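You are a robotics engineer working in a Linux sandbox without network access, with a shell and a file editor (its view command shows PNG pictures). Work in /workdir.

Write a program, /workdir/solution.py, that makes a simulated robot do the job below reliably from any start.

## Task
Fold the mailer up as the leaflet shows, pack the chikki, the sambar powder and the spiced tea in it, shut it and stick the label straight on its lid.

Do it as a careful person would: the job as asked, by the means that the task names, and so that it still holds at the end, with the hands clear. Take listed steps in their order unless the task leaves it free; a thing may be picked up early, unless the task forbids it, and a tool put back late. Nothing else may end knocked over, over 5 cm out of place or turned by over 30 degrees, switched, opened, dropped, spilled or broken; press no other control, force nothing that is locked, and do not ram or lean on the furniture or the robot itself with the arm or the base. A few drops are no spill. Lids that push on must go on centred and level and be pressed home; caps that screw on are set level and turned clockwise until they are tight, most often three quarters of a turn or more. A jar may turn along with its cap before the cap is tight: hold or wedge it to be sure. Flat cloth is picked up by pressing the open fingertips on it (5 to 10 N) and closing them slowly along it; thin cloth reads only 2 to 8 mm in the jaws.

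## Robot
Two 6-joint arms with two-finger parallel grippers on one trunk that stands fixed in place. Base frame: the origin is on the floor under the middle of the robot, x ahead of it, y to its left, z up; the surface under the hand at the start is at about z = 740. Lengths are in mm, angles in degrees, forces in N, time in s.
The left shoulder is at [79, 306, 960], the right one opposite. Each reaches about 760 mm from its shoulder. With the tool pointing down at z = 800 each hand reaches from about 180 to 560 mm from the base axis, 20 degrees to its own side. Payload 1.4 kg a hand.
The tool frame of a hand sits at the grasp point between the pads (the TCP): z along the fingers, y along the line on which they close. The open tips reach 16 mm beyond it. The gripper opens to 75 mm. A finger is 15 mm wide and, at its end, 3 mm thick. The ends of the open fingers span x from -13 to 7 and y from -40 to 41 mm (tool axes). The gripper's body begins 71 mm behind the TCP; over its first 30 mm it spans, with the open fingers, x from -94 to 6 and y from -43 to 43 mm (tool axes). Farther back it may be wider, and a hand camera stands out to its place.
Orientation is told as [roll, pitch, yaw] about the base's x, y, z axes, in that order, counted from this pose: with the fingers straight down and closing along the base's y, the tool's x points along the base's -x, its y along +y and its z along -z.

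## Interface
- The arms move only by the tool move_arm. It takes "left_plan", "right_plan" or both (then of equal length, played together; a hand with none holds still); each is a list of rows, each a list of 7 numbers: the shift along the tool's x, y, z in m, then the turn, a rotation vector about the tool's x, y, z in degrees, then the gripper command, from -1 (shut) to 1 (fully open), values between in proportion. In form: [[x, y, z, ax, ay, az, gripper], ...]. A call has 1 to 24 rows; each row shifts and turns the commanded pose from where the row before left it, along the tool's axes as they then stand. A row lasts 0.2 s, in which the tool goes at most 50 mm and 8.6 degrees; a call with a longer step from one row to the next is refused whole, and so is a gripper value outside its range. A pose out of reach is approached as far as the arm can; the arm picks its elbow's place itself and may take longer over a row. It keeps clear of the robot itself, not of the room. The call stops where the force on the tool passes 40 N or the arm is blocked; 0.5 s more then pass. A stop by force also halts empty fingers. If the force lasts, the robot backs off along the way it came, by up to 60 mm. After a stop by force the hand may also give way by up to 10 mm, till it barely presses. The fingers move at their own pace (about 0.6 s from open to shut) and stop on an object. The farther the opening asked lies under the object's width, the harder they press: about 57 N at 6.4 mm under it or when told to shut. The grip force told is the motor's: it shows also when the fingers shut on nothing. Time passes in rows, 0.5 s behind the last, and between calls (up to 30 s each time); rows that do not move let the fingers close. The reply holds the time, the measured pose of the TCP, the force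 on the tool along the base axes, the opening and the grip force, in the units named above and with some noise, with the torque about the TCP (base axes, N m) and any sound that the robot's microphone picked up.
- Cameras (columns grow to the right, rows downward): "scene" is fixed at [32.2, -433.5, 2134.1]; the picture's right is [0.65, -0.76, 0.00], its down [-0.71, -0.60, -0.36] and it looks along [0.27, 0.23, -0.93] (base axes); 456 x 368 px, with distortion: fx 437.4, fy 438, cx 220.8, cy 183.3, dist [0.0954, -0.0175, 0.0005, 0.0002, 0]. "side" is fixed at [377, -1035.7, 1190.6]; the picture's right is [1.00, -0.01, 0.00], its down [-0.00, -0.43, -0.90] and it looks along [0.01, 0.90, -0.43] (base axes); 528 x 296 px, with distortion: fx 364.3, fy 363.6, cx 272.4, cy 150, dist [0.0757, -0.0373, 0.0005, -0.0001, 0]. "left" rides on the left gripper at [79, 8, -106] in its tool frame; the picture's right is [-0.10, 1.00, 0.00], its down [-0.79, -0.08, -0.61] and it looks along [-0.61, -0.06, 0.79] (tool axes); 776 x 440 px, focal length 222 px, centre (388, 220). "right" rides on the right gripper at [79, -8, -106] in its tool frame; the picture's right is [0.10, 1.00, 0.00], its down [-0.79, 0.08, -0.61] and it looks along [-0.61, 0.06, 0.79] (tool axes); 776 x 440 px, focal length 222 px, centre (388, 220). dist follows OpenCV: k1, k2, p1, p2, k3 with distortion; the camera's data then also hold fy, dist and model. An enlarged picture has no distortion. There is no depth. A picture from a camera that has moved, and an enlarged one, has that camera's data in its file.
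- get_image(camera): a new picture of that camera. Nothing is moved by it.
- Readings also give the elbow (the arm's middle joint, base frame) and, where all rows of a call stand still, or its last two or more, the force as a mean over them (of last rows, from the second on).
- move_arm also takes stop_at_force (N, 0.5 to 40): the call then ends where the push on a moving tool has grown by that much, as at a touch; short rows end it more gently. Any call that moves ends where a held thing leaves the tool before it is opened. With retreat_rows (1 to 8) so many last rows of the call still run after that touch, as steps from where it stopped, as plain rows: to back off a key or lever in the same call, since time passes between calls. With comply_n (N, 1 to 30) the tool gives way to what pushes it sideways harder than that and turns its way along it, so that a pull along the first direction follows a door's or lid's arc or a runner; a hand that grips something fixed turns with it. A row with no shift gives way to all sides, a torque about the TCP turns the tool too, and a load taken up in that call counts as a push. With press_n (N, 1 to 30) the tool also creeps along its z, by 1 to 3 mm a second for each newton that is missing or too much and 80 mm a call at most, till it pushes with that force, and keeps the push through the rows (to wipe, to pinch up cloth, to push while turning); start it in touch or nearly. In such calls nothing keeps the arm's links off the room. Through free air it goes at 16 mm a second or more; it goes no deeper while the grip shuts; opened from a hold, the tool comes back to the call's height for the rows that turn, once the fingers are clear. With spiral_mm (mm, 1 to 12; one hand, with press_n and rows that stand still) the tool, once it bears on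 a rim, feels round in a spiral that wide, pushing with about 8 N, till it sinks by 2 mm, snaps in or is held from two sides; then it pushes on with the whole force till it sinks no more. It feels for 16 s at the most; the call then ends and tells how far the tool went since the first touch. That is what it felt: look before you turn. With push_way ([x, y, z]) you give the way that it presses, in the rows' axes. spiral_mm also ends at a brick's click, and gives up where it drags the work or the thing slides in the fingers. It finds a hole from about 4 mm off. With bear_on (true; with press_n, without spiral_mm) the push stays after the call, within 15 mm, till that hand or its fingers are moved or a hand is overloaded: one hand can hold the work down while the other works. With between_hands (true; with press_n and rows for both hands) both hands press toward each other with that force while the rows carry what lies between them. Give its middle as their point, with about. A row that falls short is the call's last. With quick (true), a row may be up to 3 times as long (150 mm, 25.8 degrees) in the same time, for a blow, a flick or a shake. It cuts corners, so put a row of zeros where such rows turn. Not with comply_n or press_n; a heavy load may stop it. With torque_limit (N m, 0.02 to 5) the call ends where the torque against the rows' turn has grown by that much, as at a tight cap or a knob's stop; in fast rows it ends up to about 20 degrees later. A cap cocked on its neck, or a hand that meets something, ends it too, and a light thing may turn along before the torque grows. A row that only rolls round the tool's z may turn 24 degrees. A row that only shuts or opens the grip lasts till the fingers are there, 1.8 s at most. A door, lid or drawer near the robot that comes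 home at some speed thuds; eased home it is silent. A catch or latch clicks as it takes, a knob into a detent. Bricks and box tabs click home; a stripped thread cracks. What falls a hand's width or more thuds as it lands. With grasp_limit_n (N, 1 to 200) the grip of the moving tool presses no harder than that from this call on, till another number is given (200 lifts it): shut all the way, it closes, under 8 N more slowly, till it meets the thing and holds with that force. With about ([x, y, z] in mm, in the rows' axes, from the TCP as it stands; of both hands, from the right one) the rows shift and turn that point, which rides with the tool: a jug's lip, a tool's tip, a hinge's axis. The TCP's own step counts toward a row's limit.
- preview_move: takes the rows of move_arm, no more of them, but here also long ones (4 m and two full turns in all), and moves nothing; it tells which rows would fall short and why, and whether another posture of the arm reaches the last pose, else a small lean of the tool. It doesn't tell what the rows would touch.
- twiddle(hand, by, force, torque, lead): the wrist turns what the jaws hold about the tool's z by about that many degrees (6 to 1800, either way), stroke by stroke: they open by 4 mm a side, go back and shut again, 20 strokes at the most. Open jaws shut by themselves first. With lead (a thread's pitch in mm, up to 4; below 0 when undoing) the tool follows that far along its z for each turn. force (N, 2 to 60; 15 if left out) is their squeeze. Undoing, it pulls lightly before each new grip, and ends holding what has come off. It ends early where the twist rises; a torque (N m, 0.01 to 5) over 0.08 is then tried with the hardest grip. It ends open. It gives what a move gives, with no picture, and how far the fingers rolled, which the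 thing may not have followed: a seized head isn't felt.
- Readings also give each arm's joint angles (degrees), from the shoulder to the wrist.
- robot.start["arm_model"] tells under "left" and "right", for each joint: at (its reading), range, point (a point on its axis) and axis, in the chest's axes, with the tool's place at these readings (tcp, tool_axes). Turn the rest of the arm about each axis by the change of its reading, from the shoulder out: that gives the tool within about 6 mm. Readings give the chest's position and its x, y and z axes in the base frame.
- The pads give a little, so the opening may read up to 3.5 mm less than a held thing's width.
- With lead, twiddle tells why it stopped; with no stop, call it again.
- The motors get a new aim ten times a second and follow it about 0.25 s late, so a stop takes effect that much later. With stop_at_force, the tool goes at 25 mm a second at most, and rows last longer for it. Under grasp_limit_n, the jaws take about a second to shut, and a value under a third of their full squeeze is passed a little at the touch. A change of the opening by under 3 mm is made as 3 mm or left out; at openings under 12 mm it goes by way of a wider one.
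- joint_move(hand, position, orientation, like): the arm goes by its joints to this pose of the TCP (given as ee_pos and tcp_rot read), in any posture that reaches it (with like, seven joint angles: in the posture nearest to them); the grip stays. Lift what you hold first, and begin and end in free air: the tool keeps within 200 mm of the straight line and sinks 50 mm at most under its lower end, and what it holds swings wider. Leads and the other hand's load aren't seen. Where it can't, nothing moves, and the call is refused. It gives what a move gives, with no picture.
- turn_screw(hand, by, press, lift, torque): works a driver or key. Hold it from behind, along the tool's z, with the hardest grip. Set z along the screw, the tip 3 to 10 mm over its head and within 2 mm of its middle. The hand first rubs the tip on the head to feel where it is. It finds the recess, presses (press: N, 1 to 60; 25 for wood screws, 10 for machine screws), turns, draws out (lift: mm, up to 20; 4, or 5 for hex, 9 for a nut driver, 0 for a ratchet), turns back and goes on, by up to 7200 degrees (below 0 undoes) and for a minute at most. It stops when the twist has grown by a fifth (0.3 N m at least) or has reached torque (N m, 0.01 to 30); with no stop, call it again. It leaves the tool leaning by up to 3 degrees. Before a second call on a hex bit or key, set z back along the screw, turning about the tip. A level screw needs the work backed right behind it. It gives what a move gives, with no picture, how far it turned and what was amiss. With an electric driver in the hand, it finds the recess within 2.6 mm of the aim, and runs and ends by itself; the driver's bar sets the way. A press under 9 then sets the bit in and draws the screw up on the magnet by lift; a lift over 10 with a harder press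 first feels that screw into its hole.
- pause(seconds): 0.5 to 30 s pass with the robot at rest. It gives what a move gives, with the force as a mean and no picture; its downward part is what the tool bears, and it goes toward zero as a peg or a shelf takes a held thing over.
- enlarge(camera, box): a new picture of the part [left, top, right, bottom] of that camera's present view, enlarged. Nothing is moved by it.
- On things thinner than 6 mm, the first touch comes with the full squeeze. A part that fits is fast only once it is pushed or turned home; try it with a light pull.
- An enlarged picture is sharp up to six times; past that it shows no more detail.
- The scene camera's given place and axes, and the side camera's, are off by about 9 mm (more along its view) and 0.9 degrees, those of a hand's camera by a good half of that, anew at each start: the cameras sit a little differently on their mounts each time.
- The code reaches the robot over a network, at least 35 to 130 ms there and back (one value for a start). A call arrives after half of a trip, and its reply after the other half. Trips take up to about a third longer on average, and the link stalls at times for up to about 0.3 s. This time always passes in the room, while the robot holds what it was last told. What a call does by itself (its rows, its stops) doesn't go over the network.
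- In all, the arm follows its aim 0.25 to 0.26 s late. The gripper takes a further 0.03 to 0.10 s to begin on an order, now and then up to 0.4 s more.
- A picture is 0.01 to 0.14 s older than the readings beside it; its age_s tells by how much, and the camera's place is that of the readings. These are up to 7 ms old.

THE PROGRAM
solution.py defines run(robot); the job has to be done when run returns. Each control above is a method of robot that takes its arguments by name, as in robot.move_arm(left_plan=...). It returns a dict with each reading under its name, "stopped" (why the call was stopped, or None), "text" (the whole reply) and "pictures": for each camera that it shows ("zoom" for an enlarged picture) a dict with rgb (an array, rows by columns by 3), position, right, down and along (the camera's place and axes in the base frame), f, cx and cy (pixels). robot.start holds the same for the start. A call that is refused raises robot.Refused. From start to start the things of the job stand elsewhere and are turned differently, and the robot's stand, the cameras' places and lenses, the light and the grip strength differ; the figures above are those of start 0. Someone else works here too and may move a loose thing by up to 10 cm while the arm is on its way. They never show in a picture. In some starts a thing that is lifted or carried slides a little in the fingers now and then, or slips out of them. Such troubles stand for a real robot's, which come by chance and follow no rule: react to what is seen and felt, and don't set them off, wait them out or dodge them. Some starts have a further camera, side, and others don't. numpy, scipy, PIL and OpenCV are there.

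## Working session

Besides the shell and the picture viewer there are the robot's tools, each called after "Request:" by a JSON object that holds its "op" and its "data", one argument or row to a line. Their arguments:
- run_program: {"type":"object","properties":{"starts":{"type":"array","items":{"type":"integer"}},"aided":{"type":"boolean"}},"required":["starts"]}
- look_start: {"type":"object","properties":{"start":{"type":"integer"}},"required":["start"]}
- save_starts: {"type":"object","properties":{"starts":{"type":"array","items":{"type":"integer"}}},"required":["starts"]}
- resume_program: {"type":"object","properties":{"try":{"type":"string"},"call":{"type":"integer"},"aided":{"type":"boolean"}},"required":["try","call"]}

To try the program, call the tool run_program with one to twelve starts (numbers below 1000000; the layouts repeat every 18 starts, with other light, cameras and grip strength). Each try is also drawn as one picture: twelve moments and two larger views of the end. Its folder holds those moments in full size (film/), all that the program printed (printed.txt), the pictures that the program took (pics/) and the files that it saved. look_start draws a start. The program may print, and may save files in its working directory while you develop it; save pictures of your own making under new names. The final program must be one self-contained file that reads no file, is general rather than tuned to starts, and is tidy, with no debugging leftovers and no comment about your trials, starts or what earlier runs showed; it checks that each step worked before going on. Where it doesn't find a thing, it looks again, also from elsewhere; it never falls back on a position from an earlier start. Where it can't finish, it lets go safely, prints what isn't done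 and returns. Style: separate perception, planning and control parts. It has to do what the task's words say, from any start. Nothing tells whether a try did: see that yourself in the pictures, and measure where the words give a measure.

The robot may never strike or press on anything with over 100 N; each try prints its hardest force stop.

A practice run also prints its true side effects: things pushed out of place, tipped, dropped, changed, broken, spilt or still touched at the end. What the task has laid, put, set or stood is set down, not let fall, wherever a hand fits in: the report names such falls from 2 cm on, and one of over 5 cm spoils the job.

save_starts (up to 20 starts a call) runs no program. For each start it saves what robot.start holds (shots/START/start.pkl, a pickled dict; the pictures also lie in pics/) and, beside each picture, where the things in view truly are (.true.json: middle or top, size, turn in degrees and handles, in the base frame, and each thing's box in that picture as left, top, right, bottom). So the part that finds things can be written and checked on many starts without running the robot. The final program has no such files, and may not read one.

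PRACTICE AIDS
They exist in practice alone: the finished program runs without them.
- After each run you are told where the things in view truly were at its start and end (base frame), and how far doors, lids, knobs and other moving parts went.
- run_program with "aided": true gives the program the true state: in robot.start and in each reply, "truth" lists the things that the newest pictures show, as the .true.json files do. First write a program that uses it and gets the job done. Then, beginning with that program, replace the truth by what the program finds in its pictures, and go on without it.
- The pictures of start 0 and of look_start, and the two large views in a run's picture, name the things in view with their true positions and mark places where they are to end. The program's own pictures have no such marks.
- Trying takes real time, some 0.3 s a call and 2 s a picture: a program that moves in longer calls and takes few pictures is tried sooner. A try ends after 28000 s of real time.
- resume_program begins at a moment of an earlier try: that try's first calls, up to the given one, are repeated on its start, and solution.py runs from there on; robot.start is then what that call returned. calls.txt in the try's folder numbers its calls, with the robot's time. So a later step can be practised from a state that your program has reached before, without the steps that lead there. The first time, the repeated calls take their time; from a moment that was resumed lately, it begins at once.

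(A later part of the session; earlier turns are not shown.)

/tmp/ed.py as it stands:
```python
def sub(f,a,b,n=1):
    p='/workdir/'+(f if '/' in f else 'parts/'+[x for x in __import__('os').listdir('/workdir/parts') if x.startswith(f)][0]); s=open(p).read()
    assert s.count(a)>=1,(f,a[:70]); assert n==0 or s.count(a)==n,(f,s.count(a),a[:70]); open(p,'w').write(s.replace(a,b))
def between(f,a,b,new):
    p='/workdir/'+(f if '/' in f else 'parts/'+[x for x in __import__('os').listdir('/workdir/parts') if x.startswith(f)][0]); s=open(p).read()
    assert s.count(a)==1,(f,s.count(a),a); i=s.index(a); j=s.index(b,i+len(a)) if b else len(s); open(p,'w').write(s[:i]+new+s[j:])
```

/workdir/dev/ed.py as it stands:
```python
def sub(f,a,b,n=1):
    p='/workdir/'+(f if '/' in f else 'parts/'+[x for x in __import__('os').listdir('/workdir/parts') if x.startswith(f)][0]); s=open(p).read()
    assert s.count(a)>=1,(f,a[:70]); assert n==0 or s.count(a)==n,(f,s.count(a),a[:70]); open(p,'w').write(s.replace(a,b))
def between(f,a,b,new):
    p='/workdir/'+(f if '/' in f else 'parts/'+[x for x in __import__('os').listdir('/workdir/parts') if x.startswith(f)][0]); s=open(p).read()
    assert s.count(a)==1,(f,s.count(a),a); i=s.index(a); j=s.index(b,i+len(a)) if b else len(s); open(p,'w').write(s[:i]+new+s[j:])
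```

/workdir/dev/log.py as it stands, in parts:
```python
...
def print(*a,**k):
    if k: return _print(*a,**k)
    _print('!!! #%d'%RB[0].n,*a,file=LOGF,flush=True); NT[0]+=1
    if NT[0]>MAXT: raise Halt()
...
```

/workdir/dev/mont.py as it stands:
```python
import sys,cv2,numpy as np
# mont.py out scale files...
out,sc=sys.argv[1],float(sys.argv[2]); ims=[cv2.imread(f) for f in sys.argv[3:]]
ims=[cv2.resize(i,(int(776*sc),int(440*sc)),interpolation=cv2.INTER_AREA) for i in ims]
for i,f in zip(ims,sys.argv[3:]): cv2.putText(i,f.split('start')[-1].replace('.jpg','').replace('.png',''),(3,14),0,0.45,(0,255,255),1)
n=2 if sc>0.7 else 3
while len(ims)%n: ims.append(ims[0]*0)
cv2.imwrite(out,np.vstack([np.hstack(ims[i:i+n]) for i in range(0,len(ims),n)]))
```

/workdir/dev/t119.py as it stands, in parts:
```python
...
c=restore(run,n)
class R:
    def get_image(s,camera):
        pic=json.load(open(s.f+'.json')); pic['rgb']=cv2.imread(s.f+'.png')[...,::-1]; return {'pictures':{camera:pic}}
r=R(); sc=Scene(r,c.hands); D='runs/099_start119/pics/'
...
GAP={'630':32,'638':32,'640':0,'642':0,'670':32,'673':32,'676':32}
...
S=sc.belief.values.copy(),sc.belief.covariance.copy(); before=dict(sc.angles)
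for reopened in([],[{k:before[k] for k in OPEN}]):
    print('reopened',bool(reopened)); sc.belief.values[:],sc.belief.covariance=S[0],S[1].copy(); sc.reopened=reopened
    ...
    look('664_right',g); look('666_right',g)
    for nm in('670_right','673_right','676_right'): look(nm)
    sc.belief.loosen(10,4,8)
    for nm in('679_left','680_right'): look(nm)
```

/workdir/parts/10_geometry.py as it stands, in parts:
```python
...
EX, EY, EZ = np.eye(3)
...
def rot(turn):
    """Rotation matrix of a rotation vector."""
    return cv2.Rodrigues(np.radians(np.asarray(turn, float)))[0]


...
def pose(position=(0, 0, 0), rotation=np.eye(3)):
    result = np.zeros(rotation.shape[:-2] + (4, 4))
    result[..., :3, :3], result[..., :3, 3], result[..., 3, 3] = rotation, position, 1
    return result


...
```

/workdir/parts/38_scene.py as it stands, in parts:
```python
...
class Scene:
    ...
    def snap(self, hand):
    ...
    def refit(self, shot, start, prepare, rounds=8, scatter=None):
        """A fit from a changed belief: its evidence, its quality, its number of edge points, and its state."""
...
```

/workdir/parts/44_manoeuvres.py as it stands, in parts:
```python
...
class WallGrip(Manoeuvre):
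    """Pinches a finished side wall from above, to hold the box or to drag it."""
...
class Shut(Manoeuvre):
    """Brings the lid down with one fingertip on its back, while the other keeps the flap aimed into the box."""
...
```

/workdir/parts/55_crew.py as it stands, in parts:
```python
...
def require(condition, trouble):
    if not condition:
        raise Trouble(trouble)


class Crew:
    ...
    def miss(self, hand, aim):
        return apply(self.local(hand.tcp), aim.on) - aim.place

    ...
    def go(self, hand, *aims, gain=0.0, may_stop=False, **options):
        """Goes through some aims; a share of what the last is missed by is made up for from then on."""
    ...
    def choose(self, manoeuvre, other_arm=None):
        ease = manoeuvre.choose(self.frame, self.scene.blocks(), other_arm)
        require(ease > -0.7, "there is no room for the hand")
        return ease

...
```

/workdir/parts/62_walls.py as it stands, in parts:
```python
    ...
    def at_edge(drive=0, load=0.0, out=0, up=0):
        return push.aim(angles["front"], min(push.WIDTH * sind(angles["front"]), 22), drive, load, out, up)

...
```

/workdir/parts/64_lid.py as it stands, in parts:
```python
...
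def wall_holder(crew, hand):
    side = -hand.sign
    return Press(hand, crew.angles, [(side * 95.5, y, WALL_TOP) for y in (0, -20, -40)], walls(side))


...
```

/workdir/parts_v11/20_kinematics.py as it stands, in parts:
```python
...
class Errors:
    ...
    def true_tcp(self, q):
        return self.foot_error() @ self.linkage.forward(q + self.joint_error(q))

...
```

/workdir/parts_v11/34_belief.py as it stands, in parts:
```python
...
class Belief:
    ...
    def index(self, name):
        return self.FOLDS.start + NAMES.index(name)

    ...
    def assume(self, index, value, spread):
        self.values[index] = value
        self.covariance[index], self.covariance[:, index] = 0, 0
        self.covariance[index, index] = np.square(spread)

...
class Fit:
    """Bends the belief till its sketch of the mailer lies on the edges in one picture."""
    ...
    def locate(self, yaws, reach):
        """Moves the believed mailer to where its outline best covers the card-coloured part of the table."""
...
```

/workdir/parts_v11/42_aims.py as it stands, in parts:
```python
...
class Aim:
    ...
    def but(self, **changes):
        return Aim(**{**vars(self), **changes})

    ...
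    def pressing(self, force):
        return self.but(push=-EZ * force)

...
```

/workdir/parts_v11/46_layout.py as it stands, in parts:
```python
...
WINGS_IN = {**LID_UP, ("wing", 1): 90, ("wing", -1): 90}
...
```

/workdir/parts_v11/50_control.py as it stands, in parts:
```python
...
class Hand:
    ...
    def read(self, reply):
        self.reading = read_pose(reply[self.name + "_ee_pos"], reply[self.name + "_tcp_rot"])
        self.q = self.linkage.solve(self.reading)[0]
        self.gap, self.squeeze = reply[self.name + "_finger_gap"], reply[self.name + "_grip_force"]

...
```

```bash
cd /workdir; for s in 117 99; do awk '/fold_front/{f=1} f' runs/100_start$s/log.txt | cut -c1-170 | head -34; done; cat viz/dry_out.txt | tail; grep -hE '!!!|CRASH|END' viz/dry{9,3,11}/log.txt | cut -c1-200; python3 dev/mont.py viz/m119.png 1.0 runs/099_start119/pics/{646_right,664_right,666_right,679_left}.png; ls runs/099_start119/film
```

```text
== #74 t139 cpu22 fold_front
   choose PushOver R 0.62 (30,10) 
   choose Press L 1.15 ([-50.  85.   3.],t40>-180,c180) 
     #76 go L [-50.  85.  11.] e [1.7 1.2 5. ] trim [-1.3 -0.9 -4. ] F [-1.1 -1.3  1.6] g73.4 
     #77 go L [-50.  85.   3.] e [-4.1 -2.5 -0.9] trim [-1.3 -0.9 -4. ] F [-0.7 -0.4 19.7] g73.4 
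    #79 look R True q0.86/163 d [ 1.  -0.1 -0.7] E(339 112 -73) 
     #80 go R [   5.7 -128.7   11.2] e [ 1.1 -3.1 16.9] trim [ -0.9   2.5 -13.6] F [ 0.2 -1.6  1. ] g74.8 
   inside 0.4
     #81 go R [   5.7 -128.7    4.7] e [ 1.9 -3.4 21.7] trim [ -2.    4.5 -16. ] F [2.4 0.2 1. ] g74.8 
     #82 go R [   5.7 -116.7    4.7] e [-5.8 32.5 30.5] trim [ -2.    4.5 -16. ] F [ 1.2 -2.6  0.3] g74.8 
     #83 go R [   5.7 -110.8   16.3] e [-9.  32.8 31.8] trim [  3.4 -15.2 -16. ] F [ 2.3 -2.2 -0.8] g74.8 
     #84 go R [  5.7 -97.2  33.1] e [-2.7  8.  30. ] trim [  5.1 -16.  -16. ] F [-0.  -0.8 -1. ] g70.7 
     #85 go R [  5.1 -78.5  43.4] e [-1.8  7.8 33.5] trim [  6.2 -16.  -16. ] F [ 1.  -1.4  0.5] g52.7 
     #86 go R [ 15.  -60.3  46.4] e [-0.3 23.9 39.3] trim [  6.3 -16.  -16. ] F [ 1.3 -0.5 -0.1] g33.7 
     #87 go R [ 15.  -46.5  44.6] e [ 6.2 22.7 35.7] trim [  2.6 -16.  -16. ] F [ 1.  -0.5  0.2] g25.8 
     #88 go R [ 15.  -36.6  40.3] e [ 7.  17.3 27.5] trim [ -1.6 -16.  -16. ] F [ 0.8  0.2 -0.3] g25.8 
     #89 go R [ 15.  -29.7  35.4] e [ 7.9  9.8 18.9] trim [ -6.4 -16.  -16. ] F [-0.4 -1.4  0.2] g25.8 
     #90 go R [ 15.  -24.9  30.4] e [12.3  6.5  8.6] trim [-13.7 -16.  -16. ] F [ 1.  -1.7  1. ] g25.8 
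     #91 go R [ 15.  -21.7  26. ] e [17.3  0.6 -5.9] trim [-16.  -16.  -12.5] F [ 0.6 -2.1  1.4] g25.8 
     #92 go R [ 15.  -21.7  26. ] e [16.9 -1.7 -3.5] trim [-16.  -15.  -10.3] F [-0.2 -0.1 -0.2] g25.8 
     #93 go R [ 15.  -21.7  26. ] e [17.6  0.  -2.5] trim [-16.  -15.   -8.8] F [ 0.1 -0.2 -0.2] g25.8 
     #95 go R [ 15.  -60.3  46.4] e [ 3.  -5.9 35.8] trim [0. 0. 0.] F [-0.5  0.1 -0.8] g33.7 
     #96 go R [  4.6 -67.7  95.5] e [ 0.9 -4.  39.2] trim [0. 0. 0.] F [ 0.6  0.2 -3.2] g43.9 
    #98 look R True q0.84/185 d [-1.8 -2.   0.3] E(341 112 -73) front=16/0
   -> E(341 112 -73) front=16/0 fe+=-10/0 i+=13/0 i-=13/0
== #98 t179 cpu23 fold_front
   choose PushOver R 1.26 (30,10) 
    #100 look R True q0.84/211 d [0.5 0.8 0. ] E(341 112 -73) 
     #101 go R [  40.2 -128.4   11.6] e [ 0.6 -2.3 -1.8] trim [-0.5  1.9  1.4] F [-1.1  1.4 -0.5] g74.8 
   inside 12.5
     #102 go R [  40.2 -128.4    1.6] e [ 1.9 -0.7  0.3] trim [-0.5  1.9  1.4] F [ 1.9 -3.6  3.6] g74.5 
     #103 go R [  40.2 -116.4    1.5] e [2.7 3.9 1.7] trim [-0.5  1.9  1.4] F [-1.8 -2.7 -0.3] g75.1 
     #104 go R [  40.2 -110.7   15.9] e [3.  2.9 0.2] trim [-2.3  0.1  1.3] F [-0.9 -2.6 -2. ] g75.1 
     #105 go R [ 40.2 -97.   32.7] e [ 3.3 -5.3 -3.8] trim [-4.3  3.3  3.6] F [ 1.  -4.5 -2.3] g70.4 
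== #83 t168 cpu20 fold_front
   place (350 125 -75)
   choose PushOver R 1.05 (30,10) 
   choose Press L 1.16 ([-50.  85.   3.],t40>-180,c180) 
     #85 go L [-50.  85.  11.] e [-0.1  0.1  0.2] trim [ 0.1 -0.1 -0.2] F [-0.4 -0.5  1.3] g72.9 
     #86 go L [-50.  85.   3.] e [-4.  -2.1 -1.5] trim [ 0.1 -0.1 -0.2] F [-1.8 -0.8 19.9] g72.8 
    #88 look R True q0.90/167 d [ 1.2  0.2 -0.2] E(348 109 -76) 
     #89 go R [   7.1 -129.7   10.4] e [ 0.2 -1.8 -3.2] trim [-0.1  1.4  2.6] F [0.1 0.9 2.1] g74.0 
   inside 6.5
     #90 go R [   7.1 -129.7    3.6] e [0.2 0.8 0.7] trim [-0.2  0.9  2.2] F [ 0.6 -1.7  0.1] g74.0 
     #91 go R [   7.1 -117.7    3.6] e [-2.7 10.5  4.9] trim [-0.2  0.9  2.2] F [-0.8 -4.9  1. ] g74.2 
     #92 go R [   7.1 -111.3   18. ] e [-2.8  8.5  2.5] trim [ 1.5 -4.1  0.7] F [-0.6 -3.4 -1.1] g74.2 
     #93 go R [  7.1 -97.8  34.8] e [-4.2 22.3 11.1] trim [  4. -16.  -6.] F [-2.6  1.6 -1.6] g70.2 
     #94 go R [  5.8 -78.9  44. ] e [-3.4 12.1  5.7] trim [  6.  -16.   -9.4] F [ 0.9 -1.5  0.9] g52.4 
     #95 go R [ 15.  -60.5  45.9] e [-0.3 28.3  8.1] trim [  6.2 -16.  -14.3] F [ 1.  -0.8  0.2] g34.4 
     #96 go R [ 15.  -46.7  44.2] e [ 6.3 28.4 -1.4] trim [  2.4 -16.  -13.4] F [ 1.6 -2.6  0.9] g25.3 
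     #97 go R [ 15.  -36.8  39.9] e [ 7.6 22.5 -8.7] trim [ -2.2 -16.   -8.2] F [-0.2 -0.5  0.7] g25.3 
     #98 go R [ 15.  -29.9  35. ] e [  8.   14.9 -11.8] trim [ -7.  -16.   -1.2] F [ 1.3 -0.6  0. ] g25.3 
     #99 go R [ 15. -25.  30.] e [ 12.6  12.  -16.3] trim [-14.5 -16.    8.6] F [-0.1 -1.   0.2] g25.3 
     #100 go R [ 15.  -21.8  25.7] e [ 17.6   6.4 -21.5] trim [-16. -16.  16.] F [-0.3  1.2  1.6] g25.3 
     #101 go R [ 15.  -21.8  25.7] e [ 20.    1.5 -19. ] trim [-16. -16.  16.] F [-0.9  0.1 -0.6] g25.3 
     #102 go R [ 15.  -21.8  25.7] e [ 19.9   1.6 -18.9] trim [-16. -16.  16.] F [-0.6  0.2 -1.1] g25.3 
     #104 go R [ 15.  -60.5  45.9] e [ 1.5  2.3 -1.6] trim [0. 0. 0.] F [-0.5  2.   0. ] g34.4 
     #105 go R [  4.6 -68.1  95. ] e [ 1.3  1.4 -0.1] trim [0. 0. 0.] F [ 0.  -0.4 -1.3] g43.4 
    #106 look R True q0.88/181 d [-0.  -1.  -0.1] E(349 109 -76) front=17/0
   -> E(349 109 -76) front=17/0 fe+=-10/0 i+=13/0 i-=13/0
== #106 t208 cpu21 fold_front
   place (350 125 -75)
   choose PushOver R 1.30 (30,10) 
    #108 look R True q0.91/201 d [0.  0.6 0.1] E(349 109 -76) 
     #109 go R [  39.4 -127.8   10.9] e [ 1.9 -0.2 -2. ] trim [-1.5  0.2  1.6] F [-1.6  0.4  1.7] g74.8 
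   inside 17.1
     #110 go R [  39.4 -127.8    0.9] e [ 0.4 -1.7  0.4] trim [-1.5  0.2  1.6] F [0.5 1.2 5.3] g74.8 
     #111 go R [  39.4 -115.8    0.8] e [2.5 4.8 2.2] trim [-1.5  0.2  1.6] F [ 2.7 -8.   0.8] g75.0 
log.py:101: DeprecationWarning: Pickle, copy, and deepcopy support will be removed from itertools in Python 3.14.
  with open(f,'wb') as h: p=Pk(h); p.whole=whole; p.dump(o)
log.py:101: DeprecationWarning: Pickle, copy, and deepcopy support will be removed from itertools in Python 3.14.
  with open(f,'wb') as h: p=Pk(h); p.whole=whole; p.dump(o)
log.py:101: DeprecationWarning: Pickle, copy, and deepcopy support will be removed from itertools in Python 3.14.
  with open(f,'wb') as h: p=Pk(h); p.whole=whole; p.dump(o)
END #521 t1103 cpu83 E(375 5 -90) front=88/0 back=88/0 lid=90/0 flap=90/0 fe+=90/0 be+=90/0 w+=91/0 o+=90/0 t+=85/0 i+=95/0 fe-=90/0 be-=90/0 w-=91/0 o-=90/0 t-=85/0 i-=95/0    
END #522 t1086 cpu73 E(375 5 -84) front=88/0 back=88/0 lid=90/0 flap=90/0 fe+=90/0 be+=90/0 w+=91/0 o+=90/0 t+=85/0 i+=95/0 fe-=90/0 be-=90/0 w-=91/0 o-=90/0 t-=85/0 i-=95/0    
END #541 t1128 cpu95 E(350 20 -90) front=88/0 back=88/0 lid=90/0 flap=90/0 fe+=90/0 be+=90/0 w+=91/0 o+=90/0 t+=85/0 i+=95/0 fe-=90/0 be-=90/0 w-=91/0 o-=90/0 t-=85/0 i-=95/0    
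00_0s.png
01_60s.png
02_98s.png
03_165s.png
04_233s.png
05_360s.png
06_509s.png
07_739s.png
08_876s.png
09_1084s.png
10_1272s.png
11_1522s.png
```

View /workdir/viz/m119.png

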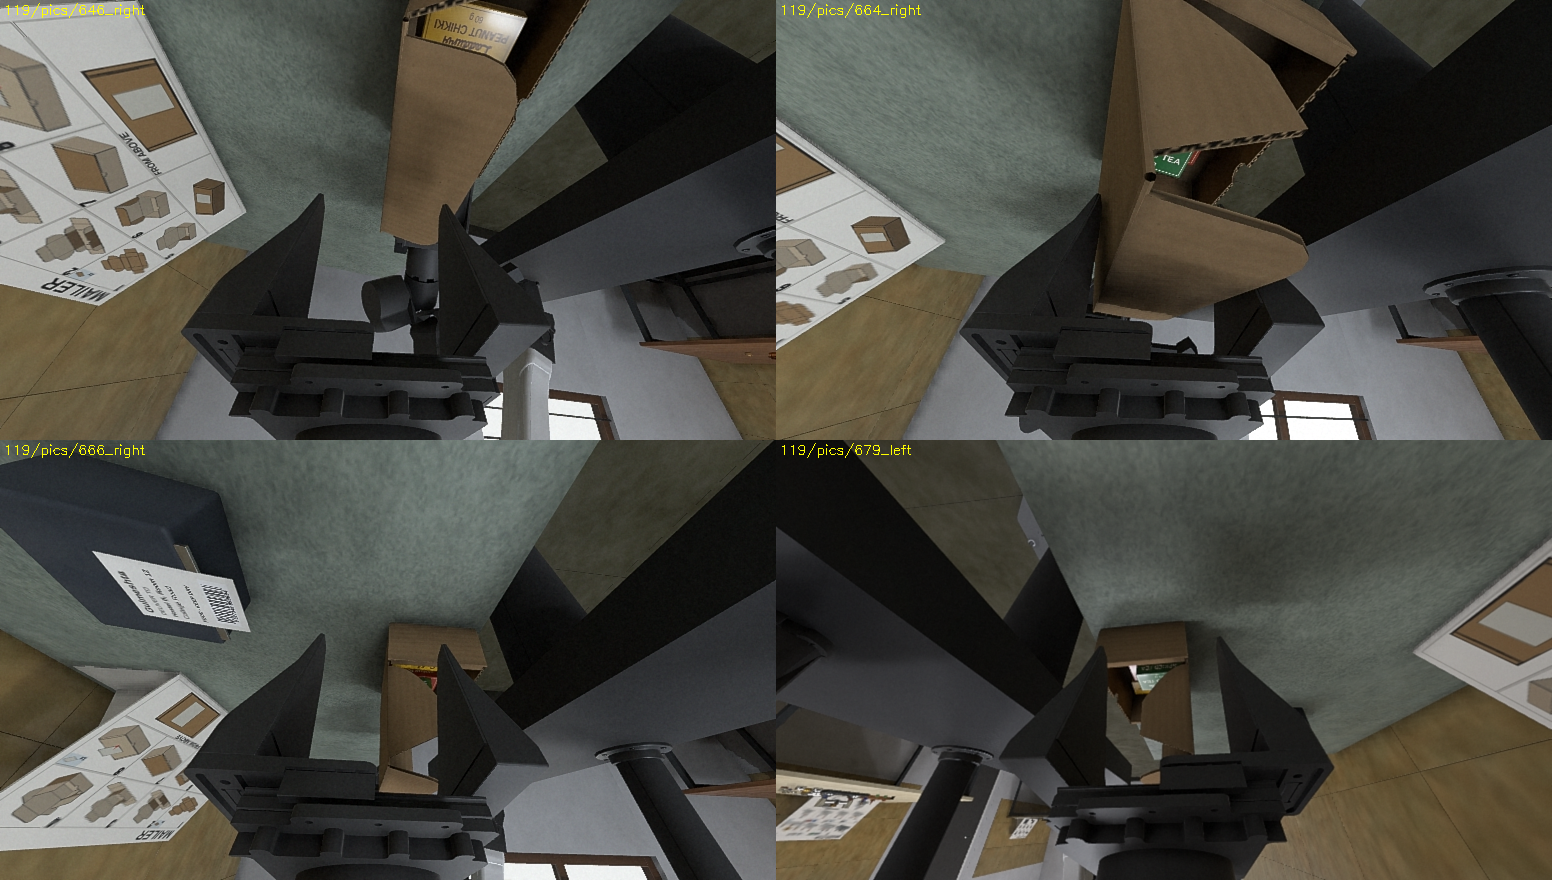

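```bash
cd /workdir; python3 - <<'E'
exec(open('dev/ed.py').read())
between('62','''    if start < 40 and -30 <''','''    stops = [start]''','''    require(crew.miss(hand, at_edge(out=12, up=10))[2] < 12, "the hand doesn't come down")
    crew.go(hand, at_edge(out=12), at_edge(out=12).pressing(2), step=5)
    if start < 40:
        crew.go(hand, at_edge().but(push=(0, 3, -2)), at_edge(5, 0.3), step=4)
''')
E
python3 - <<'E' > viz/t119b.txt 2>&1
s=open('dev/t119.py').read(); exec(s[:s.index('for reopened in')])
for nm in('666_right','670_right','673_right','676_right','679_left','680_right','683_right','694_right','704_left','719_right'):
    r.f=D+nm; h=getattr(c,nm.split('_')[1]); h.gap=GAP.get(nm[:3],32 if nm[:3] in('683','694') else 75); sc.belief.values[:],sc.belief.covariance=S[0],S[1].copy(); shot=sc.snap(h); st=sc.belief.values.copy(),sc.belief.covariance.copy(); res=[]
    for x in(260,300,340,390):
        for y in(0,45):
            for yaw in(-105,-85):
                e,q,n,state=sc.refit(shot,st,lambda:sc.belief.assume([0,1,3],[x,y,yaw],[20,20,8]),10); res.append((e,q,n,state[0][[0,1,3]].round(),state[0][sc.belief.index('lid')].round()))
    res.sort(key=lambda t:-t[0]); sc.belief.values[:],sc.belief.covariance=st[0],st[1].copy()
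    print(nm,'tcp',h.errors.true_tcp(shot.q)[:3,3],[('%.0f q%.2f/%d'%t[:3],t[3],t[4]) for t in res[:2]],'locate',np.round(Fit(sc.belief,shot.view,h.errors,shot.camera).locate(sc.belief.values[3]+np.r_[-36:37:4],130)),flush=True)
E
tail -10 viz/t119b.txt; grep -h -E "go [LR] \[ ?-? ?9[45]\.[0-9]* .* 6[45]\.[0-9]*\] e" runs/09[567]*/log.txt | awk '{$1=$1};1' | sed 's/trim.*F/F/' | cut -c1-90 | head -70; grep -n "def go\b" -B2 -A42 parts/50*; grep -n "def resync" -A16 parts/50*
```

```text
666_right tcp [ 344.4 -222.3  888.6] [('43 q0.70/131', array([269., -15., -89.]), np.float64(-3.0)), ('42 q0.70/131', array([269., -19., -89.]), np.float64(-3.0))] locate [ 233.  -17. -114.]
670_right tcp [ 263.9 -112.   856.1] [('95 q0.76/250', array([274.,  14., -88.]), np.float64(-2.0)), ('95 q0.76/250', array([271.,  14., -88.]), np.float64(-2.0))] locate [377. 139. -42.]
673_right tcp [271.  -80.5 853. ] [('86 q0.74/244', array([275.,  43., -87.]), np.float64(-2.0)), ('84 q0.73/244', array([276.,  44., -87.]), np.float64(-3.0))] locate [329. 139. -50.]
676_right tcp [278.5 -52.9 850.1] [('88 q0.77/228', array([279.,  66., -87.]), np.float64(-2.0)), ('88 q0.77/228', array([278.,  65., -88.]), np.float64(-2.0))] locate [323. 139. -50.]
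679_left tcp [316.  270.8 889. ] [('33 q0.57/174', array([279.,  65., -87.]), np.float64(-2.0)), ('31 q0.57/171', array([274.,  65., -87.]), np.float64(-2.0))] locate [ 275. -107.  -78.]
680_right tcp [ 319.  -204.   887.7] [('34 q0.61/145', array([280.,  59., -89.]), np.float64(-3.0)), ('33 q0.61/144', array([277.,  59., -89.]), np.float64(-3.0))] locate [ 233.   61. -106.]
683_right tcp [260.6 -38.5 846.3] [('60 q0.69/197', array([280.,  82., -84.]), np.float64(-4.0)), ('60 q0.69/196', array([280.,  83., -83.]), np.float64(-4.0))] locate [275. 139. -42.]
694_right tcp [276.8   4.4 856.4] [('-21 q0.14/84', array([418.,  64., -82.]), np.float64(-3.0)), ('-29 q0.05/82', array([ 400.,   46., -101.]), np.float64(-3.0))] locate [227. 139. -42.]
704_left tcp [320.2 373.5 887.8] [('-16 q0.30/176', array([ 275.,   74., -109.]), np.float64(-3.0)), ('-17 q0.30/176', array([ 279.,   74., -109.]), np.float64(-3.0))] locate [ 263.   67. -102.]
719_right tcp [267.1 123.2 872.2] [('-2 q0.37/140', array([309.,  48., -80.]), np.float64(-4.0)), ('-19 q0.26/142', array([298.,  52., -78.]), np.float64(-3.0))] locate [389. 139. -42.]
118-            self.play({hand: spaced(hand.aim, [aim], 20, 5) for hand, aim in holding.items()})
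119-
120:    def go(self, hand, aims, step=35, turn=6, **options):
121-        return self.play({hand: spaced(hand.aim, aims, step, turn)}, **options)
122-
123-    def travel(self, hand, postures, aim, **options):
124-        """Goes through these postures by the joints, so that the wrist never meets its stops, and ends at an aim."""
125-        frames = [hand.errors.true_tcp(q) for q in joint_way([hand.aim_q] + postures, 10)[:-1]]
126-        gaps = np.interp(np.linspace(0, 1, len(frames)), (0.3, 0.7), (hand.aim.gap, aim.gap))
127-        way = [Aim(frame[:3, 3], frame[:3, :3], gap, (0, 0, 0)) for frame, gap in zip(frames, gaps)]
128-        return self.go(hand, way + [aim], 45, 8, **options)
129-
130-    def resync(self, hand):
131-        """Where the robot has led a hand off its way, takes it to the commanded pose; it must be in free air."""
132-        off = difference(hand.reading, hand.command)
133-        if np.linalg.norm(off[:3]) > 9 or np.linalg.norm(off[3:]) > 4:
134-            try:
135-                self.take(self.robot.joint_move(hand=hand.name, position=hand.command[:3, 3].tolist(),
136-                                                orientation=[float(a) for a in told_angles(hand.command)]))
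137-            except self.robot.Refused:
138-                hand.restart(hand.aim.gap)
139-                return "the arm doesn't get to its aim"
140-        return self.reply["stopped"]
130:    def resync(self, hand):
131-        """Where the robot has led a hand off its way, takes it to the commanded pose; it must be in free air."""
132-        off = difference(hand.reading, hand.command)
133-        if np.linalg.norm(off[:3]) > 9 or np.linalg.norm(off[3:]) > 4:
134-            try:
135-                self.take(self.robot.joint_move(hand=hand.name, position=hand.command[:3, 3].tolist(),
136-                                                orientation=[float(a) for a in told_angles(hand.command)]))
137-            except self.robot.Refused:
138-                hand.restart(hand.aim.gap)
139-                return "the arm doesn't get to its aim"
140-        return self.reply["stopped"]
```

```bash
cd /workdir; grep -n "class WallGrip" -A24 parts/44*; grep -n "class Press" -A30 parts/44*; grep -n "class Manoeuvre" -A75 parts/42*; python3 - <<'E'
import re,glob
for f in sorted(glob.glob('runs/09[4567]*/log.txt')):
    o=[];st=''
    for l in open(f):
        if l.startswith('=='): st=l.split()[4][:4]+''.join(l.split()[5:6])[:7]
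        m=re.search(r'go ([LR]) \[\s*(\S+)\s+(\S+)\s+(\S+)\s*\] e \[\s*(\S+)\s+(\S+)\s+(\S+)\s*\] trim.*F \[\s*(\S+)\s+(\S+)\s+(\S+)\s*\]',l)
        if m:
            v=[float(x) for x in m.groups()[1:]]
            if abs(abs(v[0])-95.5)<0.1 and 58<v[2]<68 and st[:4] in('shut','fold'): o.append('%s%s(%.0f %.0f %.0f F%.0f)'%(st[:4],m[1],*v[3:6],v[8]))
    if o: print(f[5:16],*o)
E
python3 - <<'E'
s=open('dev/t119.py').read(); exec(s[:s.index('class R:')])
A={**WINGS_IN,'lid':-2,'flap':72}
for P_ in((353,13,-78),(272,0,-88),(400,40,-90)):
  F=pose((*P_[:2],740),rot(EZ*P_[2]))
  for h in c.hands:
    for m in(WallGrip(h,A),Shut(h,A),wall_holder(type('C',(),{'angles':A}),h)):
        e=m.choose(F,[]); print(P_,h.name,type(m).__name__,'%.2f'%e,np.round(m.variant,1).tolist() if not isinstance(m,Press) else '')
E
```

```text
92:class WallGrip(Manoeuvre):
93-    """Pinches a finished side wall from above, to hold the box or to drag it."""
94-
95-    working = 40
96-
97-    def __init__(self, hand, angles):
98-        super().__init__(hand, angles)
99-        self.touched = walls(self.side)
100-
101-    def variants(self):
102-        return itertools.product((15, 5, 25, -5), (-12, -25))
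103-
104-    def cost(self):
105-        return abs(self.variant[0] - 15) / 100 + abs(self.variant[1] + 12) / 200
106-
107-    def aim(self, gap, out=0):
108-        pitch, y = self.variant
109-        rotation = stance(-90, 0, pitch)
110-        return Aim(vec(self.side * WALL_X, y, 40) - rotation[:, 2] * out, rotation, gap)
111-
112-    def stages(self):
113-        return [(self.aim(32, 32), {}), (self.aim(32), {})]
114-
115-
116-# ============================================================================
22:class Press(Manoeuvre):
23-    """Fingertips bear on one of some spots."""
24-
25-    working, leeway = 12, 40
26-
27-    def __init__(self, hand, angles, spots, touched, stances=STANCES, gap=0):
28-        super().__init__(hand, angles)
29-        self.spots, self.touched, self.stances, self.gap = np.array(spots, float), touched, stances, gap
30-
31-    def variants(self):
32-        return itertools.product(self.spots, self.stances)
33-
34-    def cost(self):
35-        return 0.5 * (1 + self.variant[1][2, 2])
36-
37-    def aim(self):
38-        return touch(*self.variant, gap=self.gap)
39-
40-    def stages(self):
41-        aim = Aim(self.variant[0] + EZ * 4, self.variant[1], self.gap, (0, 0, 14))
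42-        return [(aim.backed(32), {})] + [(aim, changes) for changes in self.changes]
43-
44-
45-class Straddle(Manoeuvre):
46-    """Pinches the standing front wall down to its foot, where it holds the base against the lid's pull."""
47-
48-    touched, working, leeway = ("table", "base", "front"), 75, 130
49-
50-    def variants(self):
51-        return (22, 15, 30)
52-
95:class Manoeuvre:
96-    """What one hand does, in the mailer's frame. It has variants, of which the one with most room is chosen."""
97-
98-    touched, working = (), 30  # what the fingers may meet, and with how many mm of their ends
99-    leeway, changes = 60, [{}]  # of a hold: how far the hand draws back from it, and the shapes that it lasts through
100-
101-    def __init__(self, hand, angles):
102-        """angles: the mailer's crease angles, which looks may keep up to date."""
103-        self.hand, self.side, self.angles = hand, -hand.sign, angles
104-        self.variant = self.table = None
105-
106-    def variants(self):
107-        raise NotImplementedError
108-
109-    def stages(self):
110-        """Telling moments of the present variant: each an aim, and the crease angles that have changed by then."""
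111-        raise NotImplementedError
112-
113-    def cost(self):
114-        """How much of its room the present variant is worth less than the best liked."""
115-        return 0.0
116-
117-    def tabulate(self):
118-        variants, costs, groups = list(self.variants()), [], {}
119-        for index, self.variant in enumerate(variants):
120-            costs.append(self.cost())
121-            for aim, changes in self.stages():
122-                groups.setdefault((4 * round(aim.gap / 4), *changes.items()), []).append((index, aim.tcp))
123-        groups = [(gap, {**self.angles, **dict(changes)}, *map(np.array, zip(*rows)))
124-                  for (gap, *changes), rows in groups.items()]
125-        return variants, np.array(costs), groups
126-
127-    def rate(self, frame, blocks, other_arm=None):
128-        """The variants, their costs and their eases: 1 is ample, under 0.25 may brush, under 0 is out of reach."""
129-        self.table = variants, costs, groups = self.table or self.tabulate()
130-        eases, postures = np.full(len(variants), 1.3), []
131-        for _, _, indices, tcps in groups:
132-            q, margin = self.hand.errors.reading_for(frame @ tcps)
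133-            np.minimum.at(eases, indices, (margin - 3) / 11)
134-            postures.append(q)
135-        for (gap, angles, indices, _), q in zip(groups, postures):
136-            hopeful = eases[indices] > min(-0.7, eases.max() - 0.01)
137-            if hopeful.any():
138-                room = Room(frame, angles, blocks, other_arm, self.touched)
139-                found = room.eases(arm_balls(self.hand.errors, q[hopeful], gap), self.working)
140-                np.minimum.at(eases, indices[hopeful], np.min(list(found.values()), 0))
141-        return variants, costs, eases
142-
143-    def choose(self, frame, blocks, other_arm=None):
144-        """Takes the best variant and tells its ease."""
145-        variants, costs, eases = self.rate(frame, blocks, other_arm)
146-        best = (eases - costs * step(eases, 0, 0.5)).argmax()
147-        self.variant = variants[best]
148-        return eases[best]
149-
150-    def sweep(self, frame):
151-        """The balls of the arm at each stage."""
152-        return np.array([self.hand.balls_at(aim.into(frame)) for aim, _ in self.stages()])
153-
154-    def shapes(self):
155-        """The first, the middle and the last of the shapes that the mailer goes through."""
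156-        changes = [changes for _, changes in self.stages()]
157-        return [changes[0], changes[len(changes) // 2], changes[-1]]
158-
159-
160-def roomiest(hand, aims, rooms):
161-    """The first of some aims at which an arm has ample room, or else the one at which it has most."""
162-    return max(aims, key=lambda aim: min(45, *(room.gap(hand.balls_at(aim)) for room in rooms)))
163-
164-
165-def best_of(manoeuvres, frame, blocks):
166-    """Of manoeuvres with the same end, the ease of the one with most room, and that one."""
167-    return max(((each.choose(frame, blocks) - each.cost() / 2, each) for each in manoeuvres), key=first)
096_start54 foldR(-1 -2 -1 F17) foldL(-2 -3 -3 F14) shutL(-3 -2 -3 F14)
096_start55 foldR(1 -4 -2 F17) foldL(-2 -2 -4 F15) shutL(-4 2 -4 F12)
096_start57 foldR(-1 -2 -2 F16) foldL(-3 1 -3 F16) shutL(-2 -0 -3 F15)
096_start59 foldR(1 -1 1 F17) foldL(-2 -1 -3 F12) shutL(-3 -1 -4 F14)
096_start60 foldL(-0 -5 -2 F16) foldL(-2 -3 -4 F14) shutL(-2 0 -4 F13)
096_start61 foldR(0 -3 -2 F16) foldL(-2 1 -2 F15) shutL(-2 1 -3 F14) shutL(-1 1 -3 F15)
096_start62 foldR(-2 -1 -2 F12) foldL(-2 -2 -4 F13) shutL(-3 0 -3 F13)
096_start63 foldR(0 -3 -1 F14) foldL(-4 3 -4 F15) shutL(-2 4 -3 F14)
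096_start66 foldR(-1 -2 -1 F16) foldL(-0 0 -2 F16) shutL(-2 1 -3 F13)
096_start69 foldR(-3 -1 1 F16)
096_start70 foldR(-1 -3 -2 F16) foldL(-2 -5 -5 F11) shutL(-3 -2 -4 F13)
(353, 13, -78) left WallGrip -0.33 [25, -12]
(353, 13, -78) left Shut 1.25 [0, -20, 180]
(353, 13, -78) left Press 1.30 
(353, 13, -78) right WallGrip -0.33 [25, -25]
(353, 13, -78) right Shut 0.80 [0, 20, 0]
(353, 13, -78) right Press 1.30 
(272, 0, -88) left WallGrip -0.33 [15, -25]
(272, 0, -88) left Shut -1.55 [15, 0, 180]
(272, 0, -88) left Press 1.30 
(272, 0, -88) right WallGrip -0.33 [15, -25]
(272, 0, -88) right Shut -1.61 [0, 20, 0]
(272, 0, -88) right Press 1.30 
(400, 40, -90) left WallGrip -0.33 [25, -12]
(400, 40, -90) left Shut 1.24 [0, -20, 180]
(400, 40, -90) left Press 1.30 
(400, 40, -90) right WallGrip -0.33 [15, -25]
(400, 40, -90) right Shut -0.65 [0, 20, 0]
(400, 40, -90) right Press 1.30 
```

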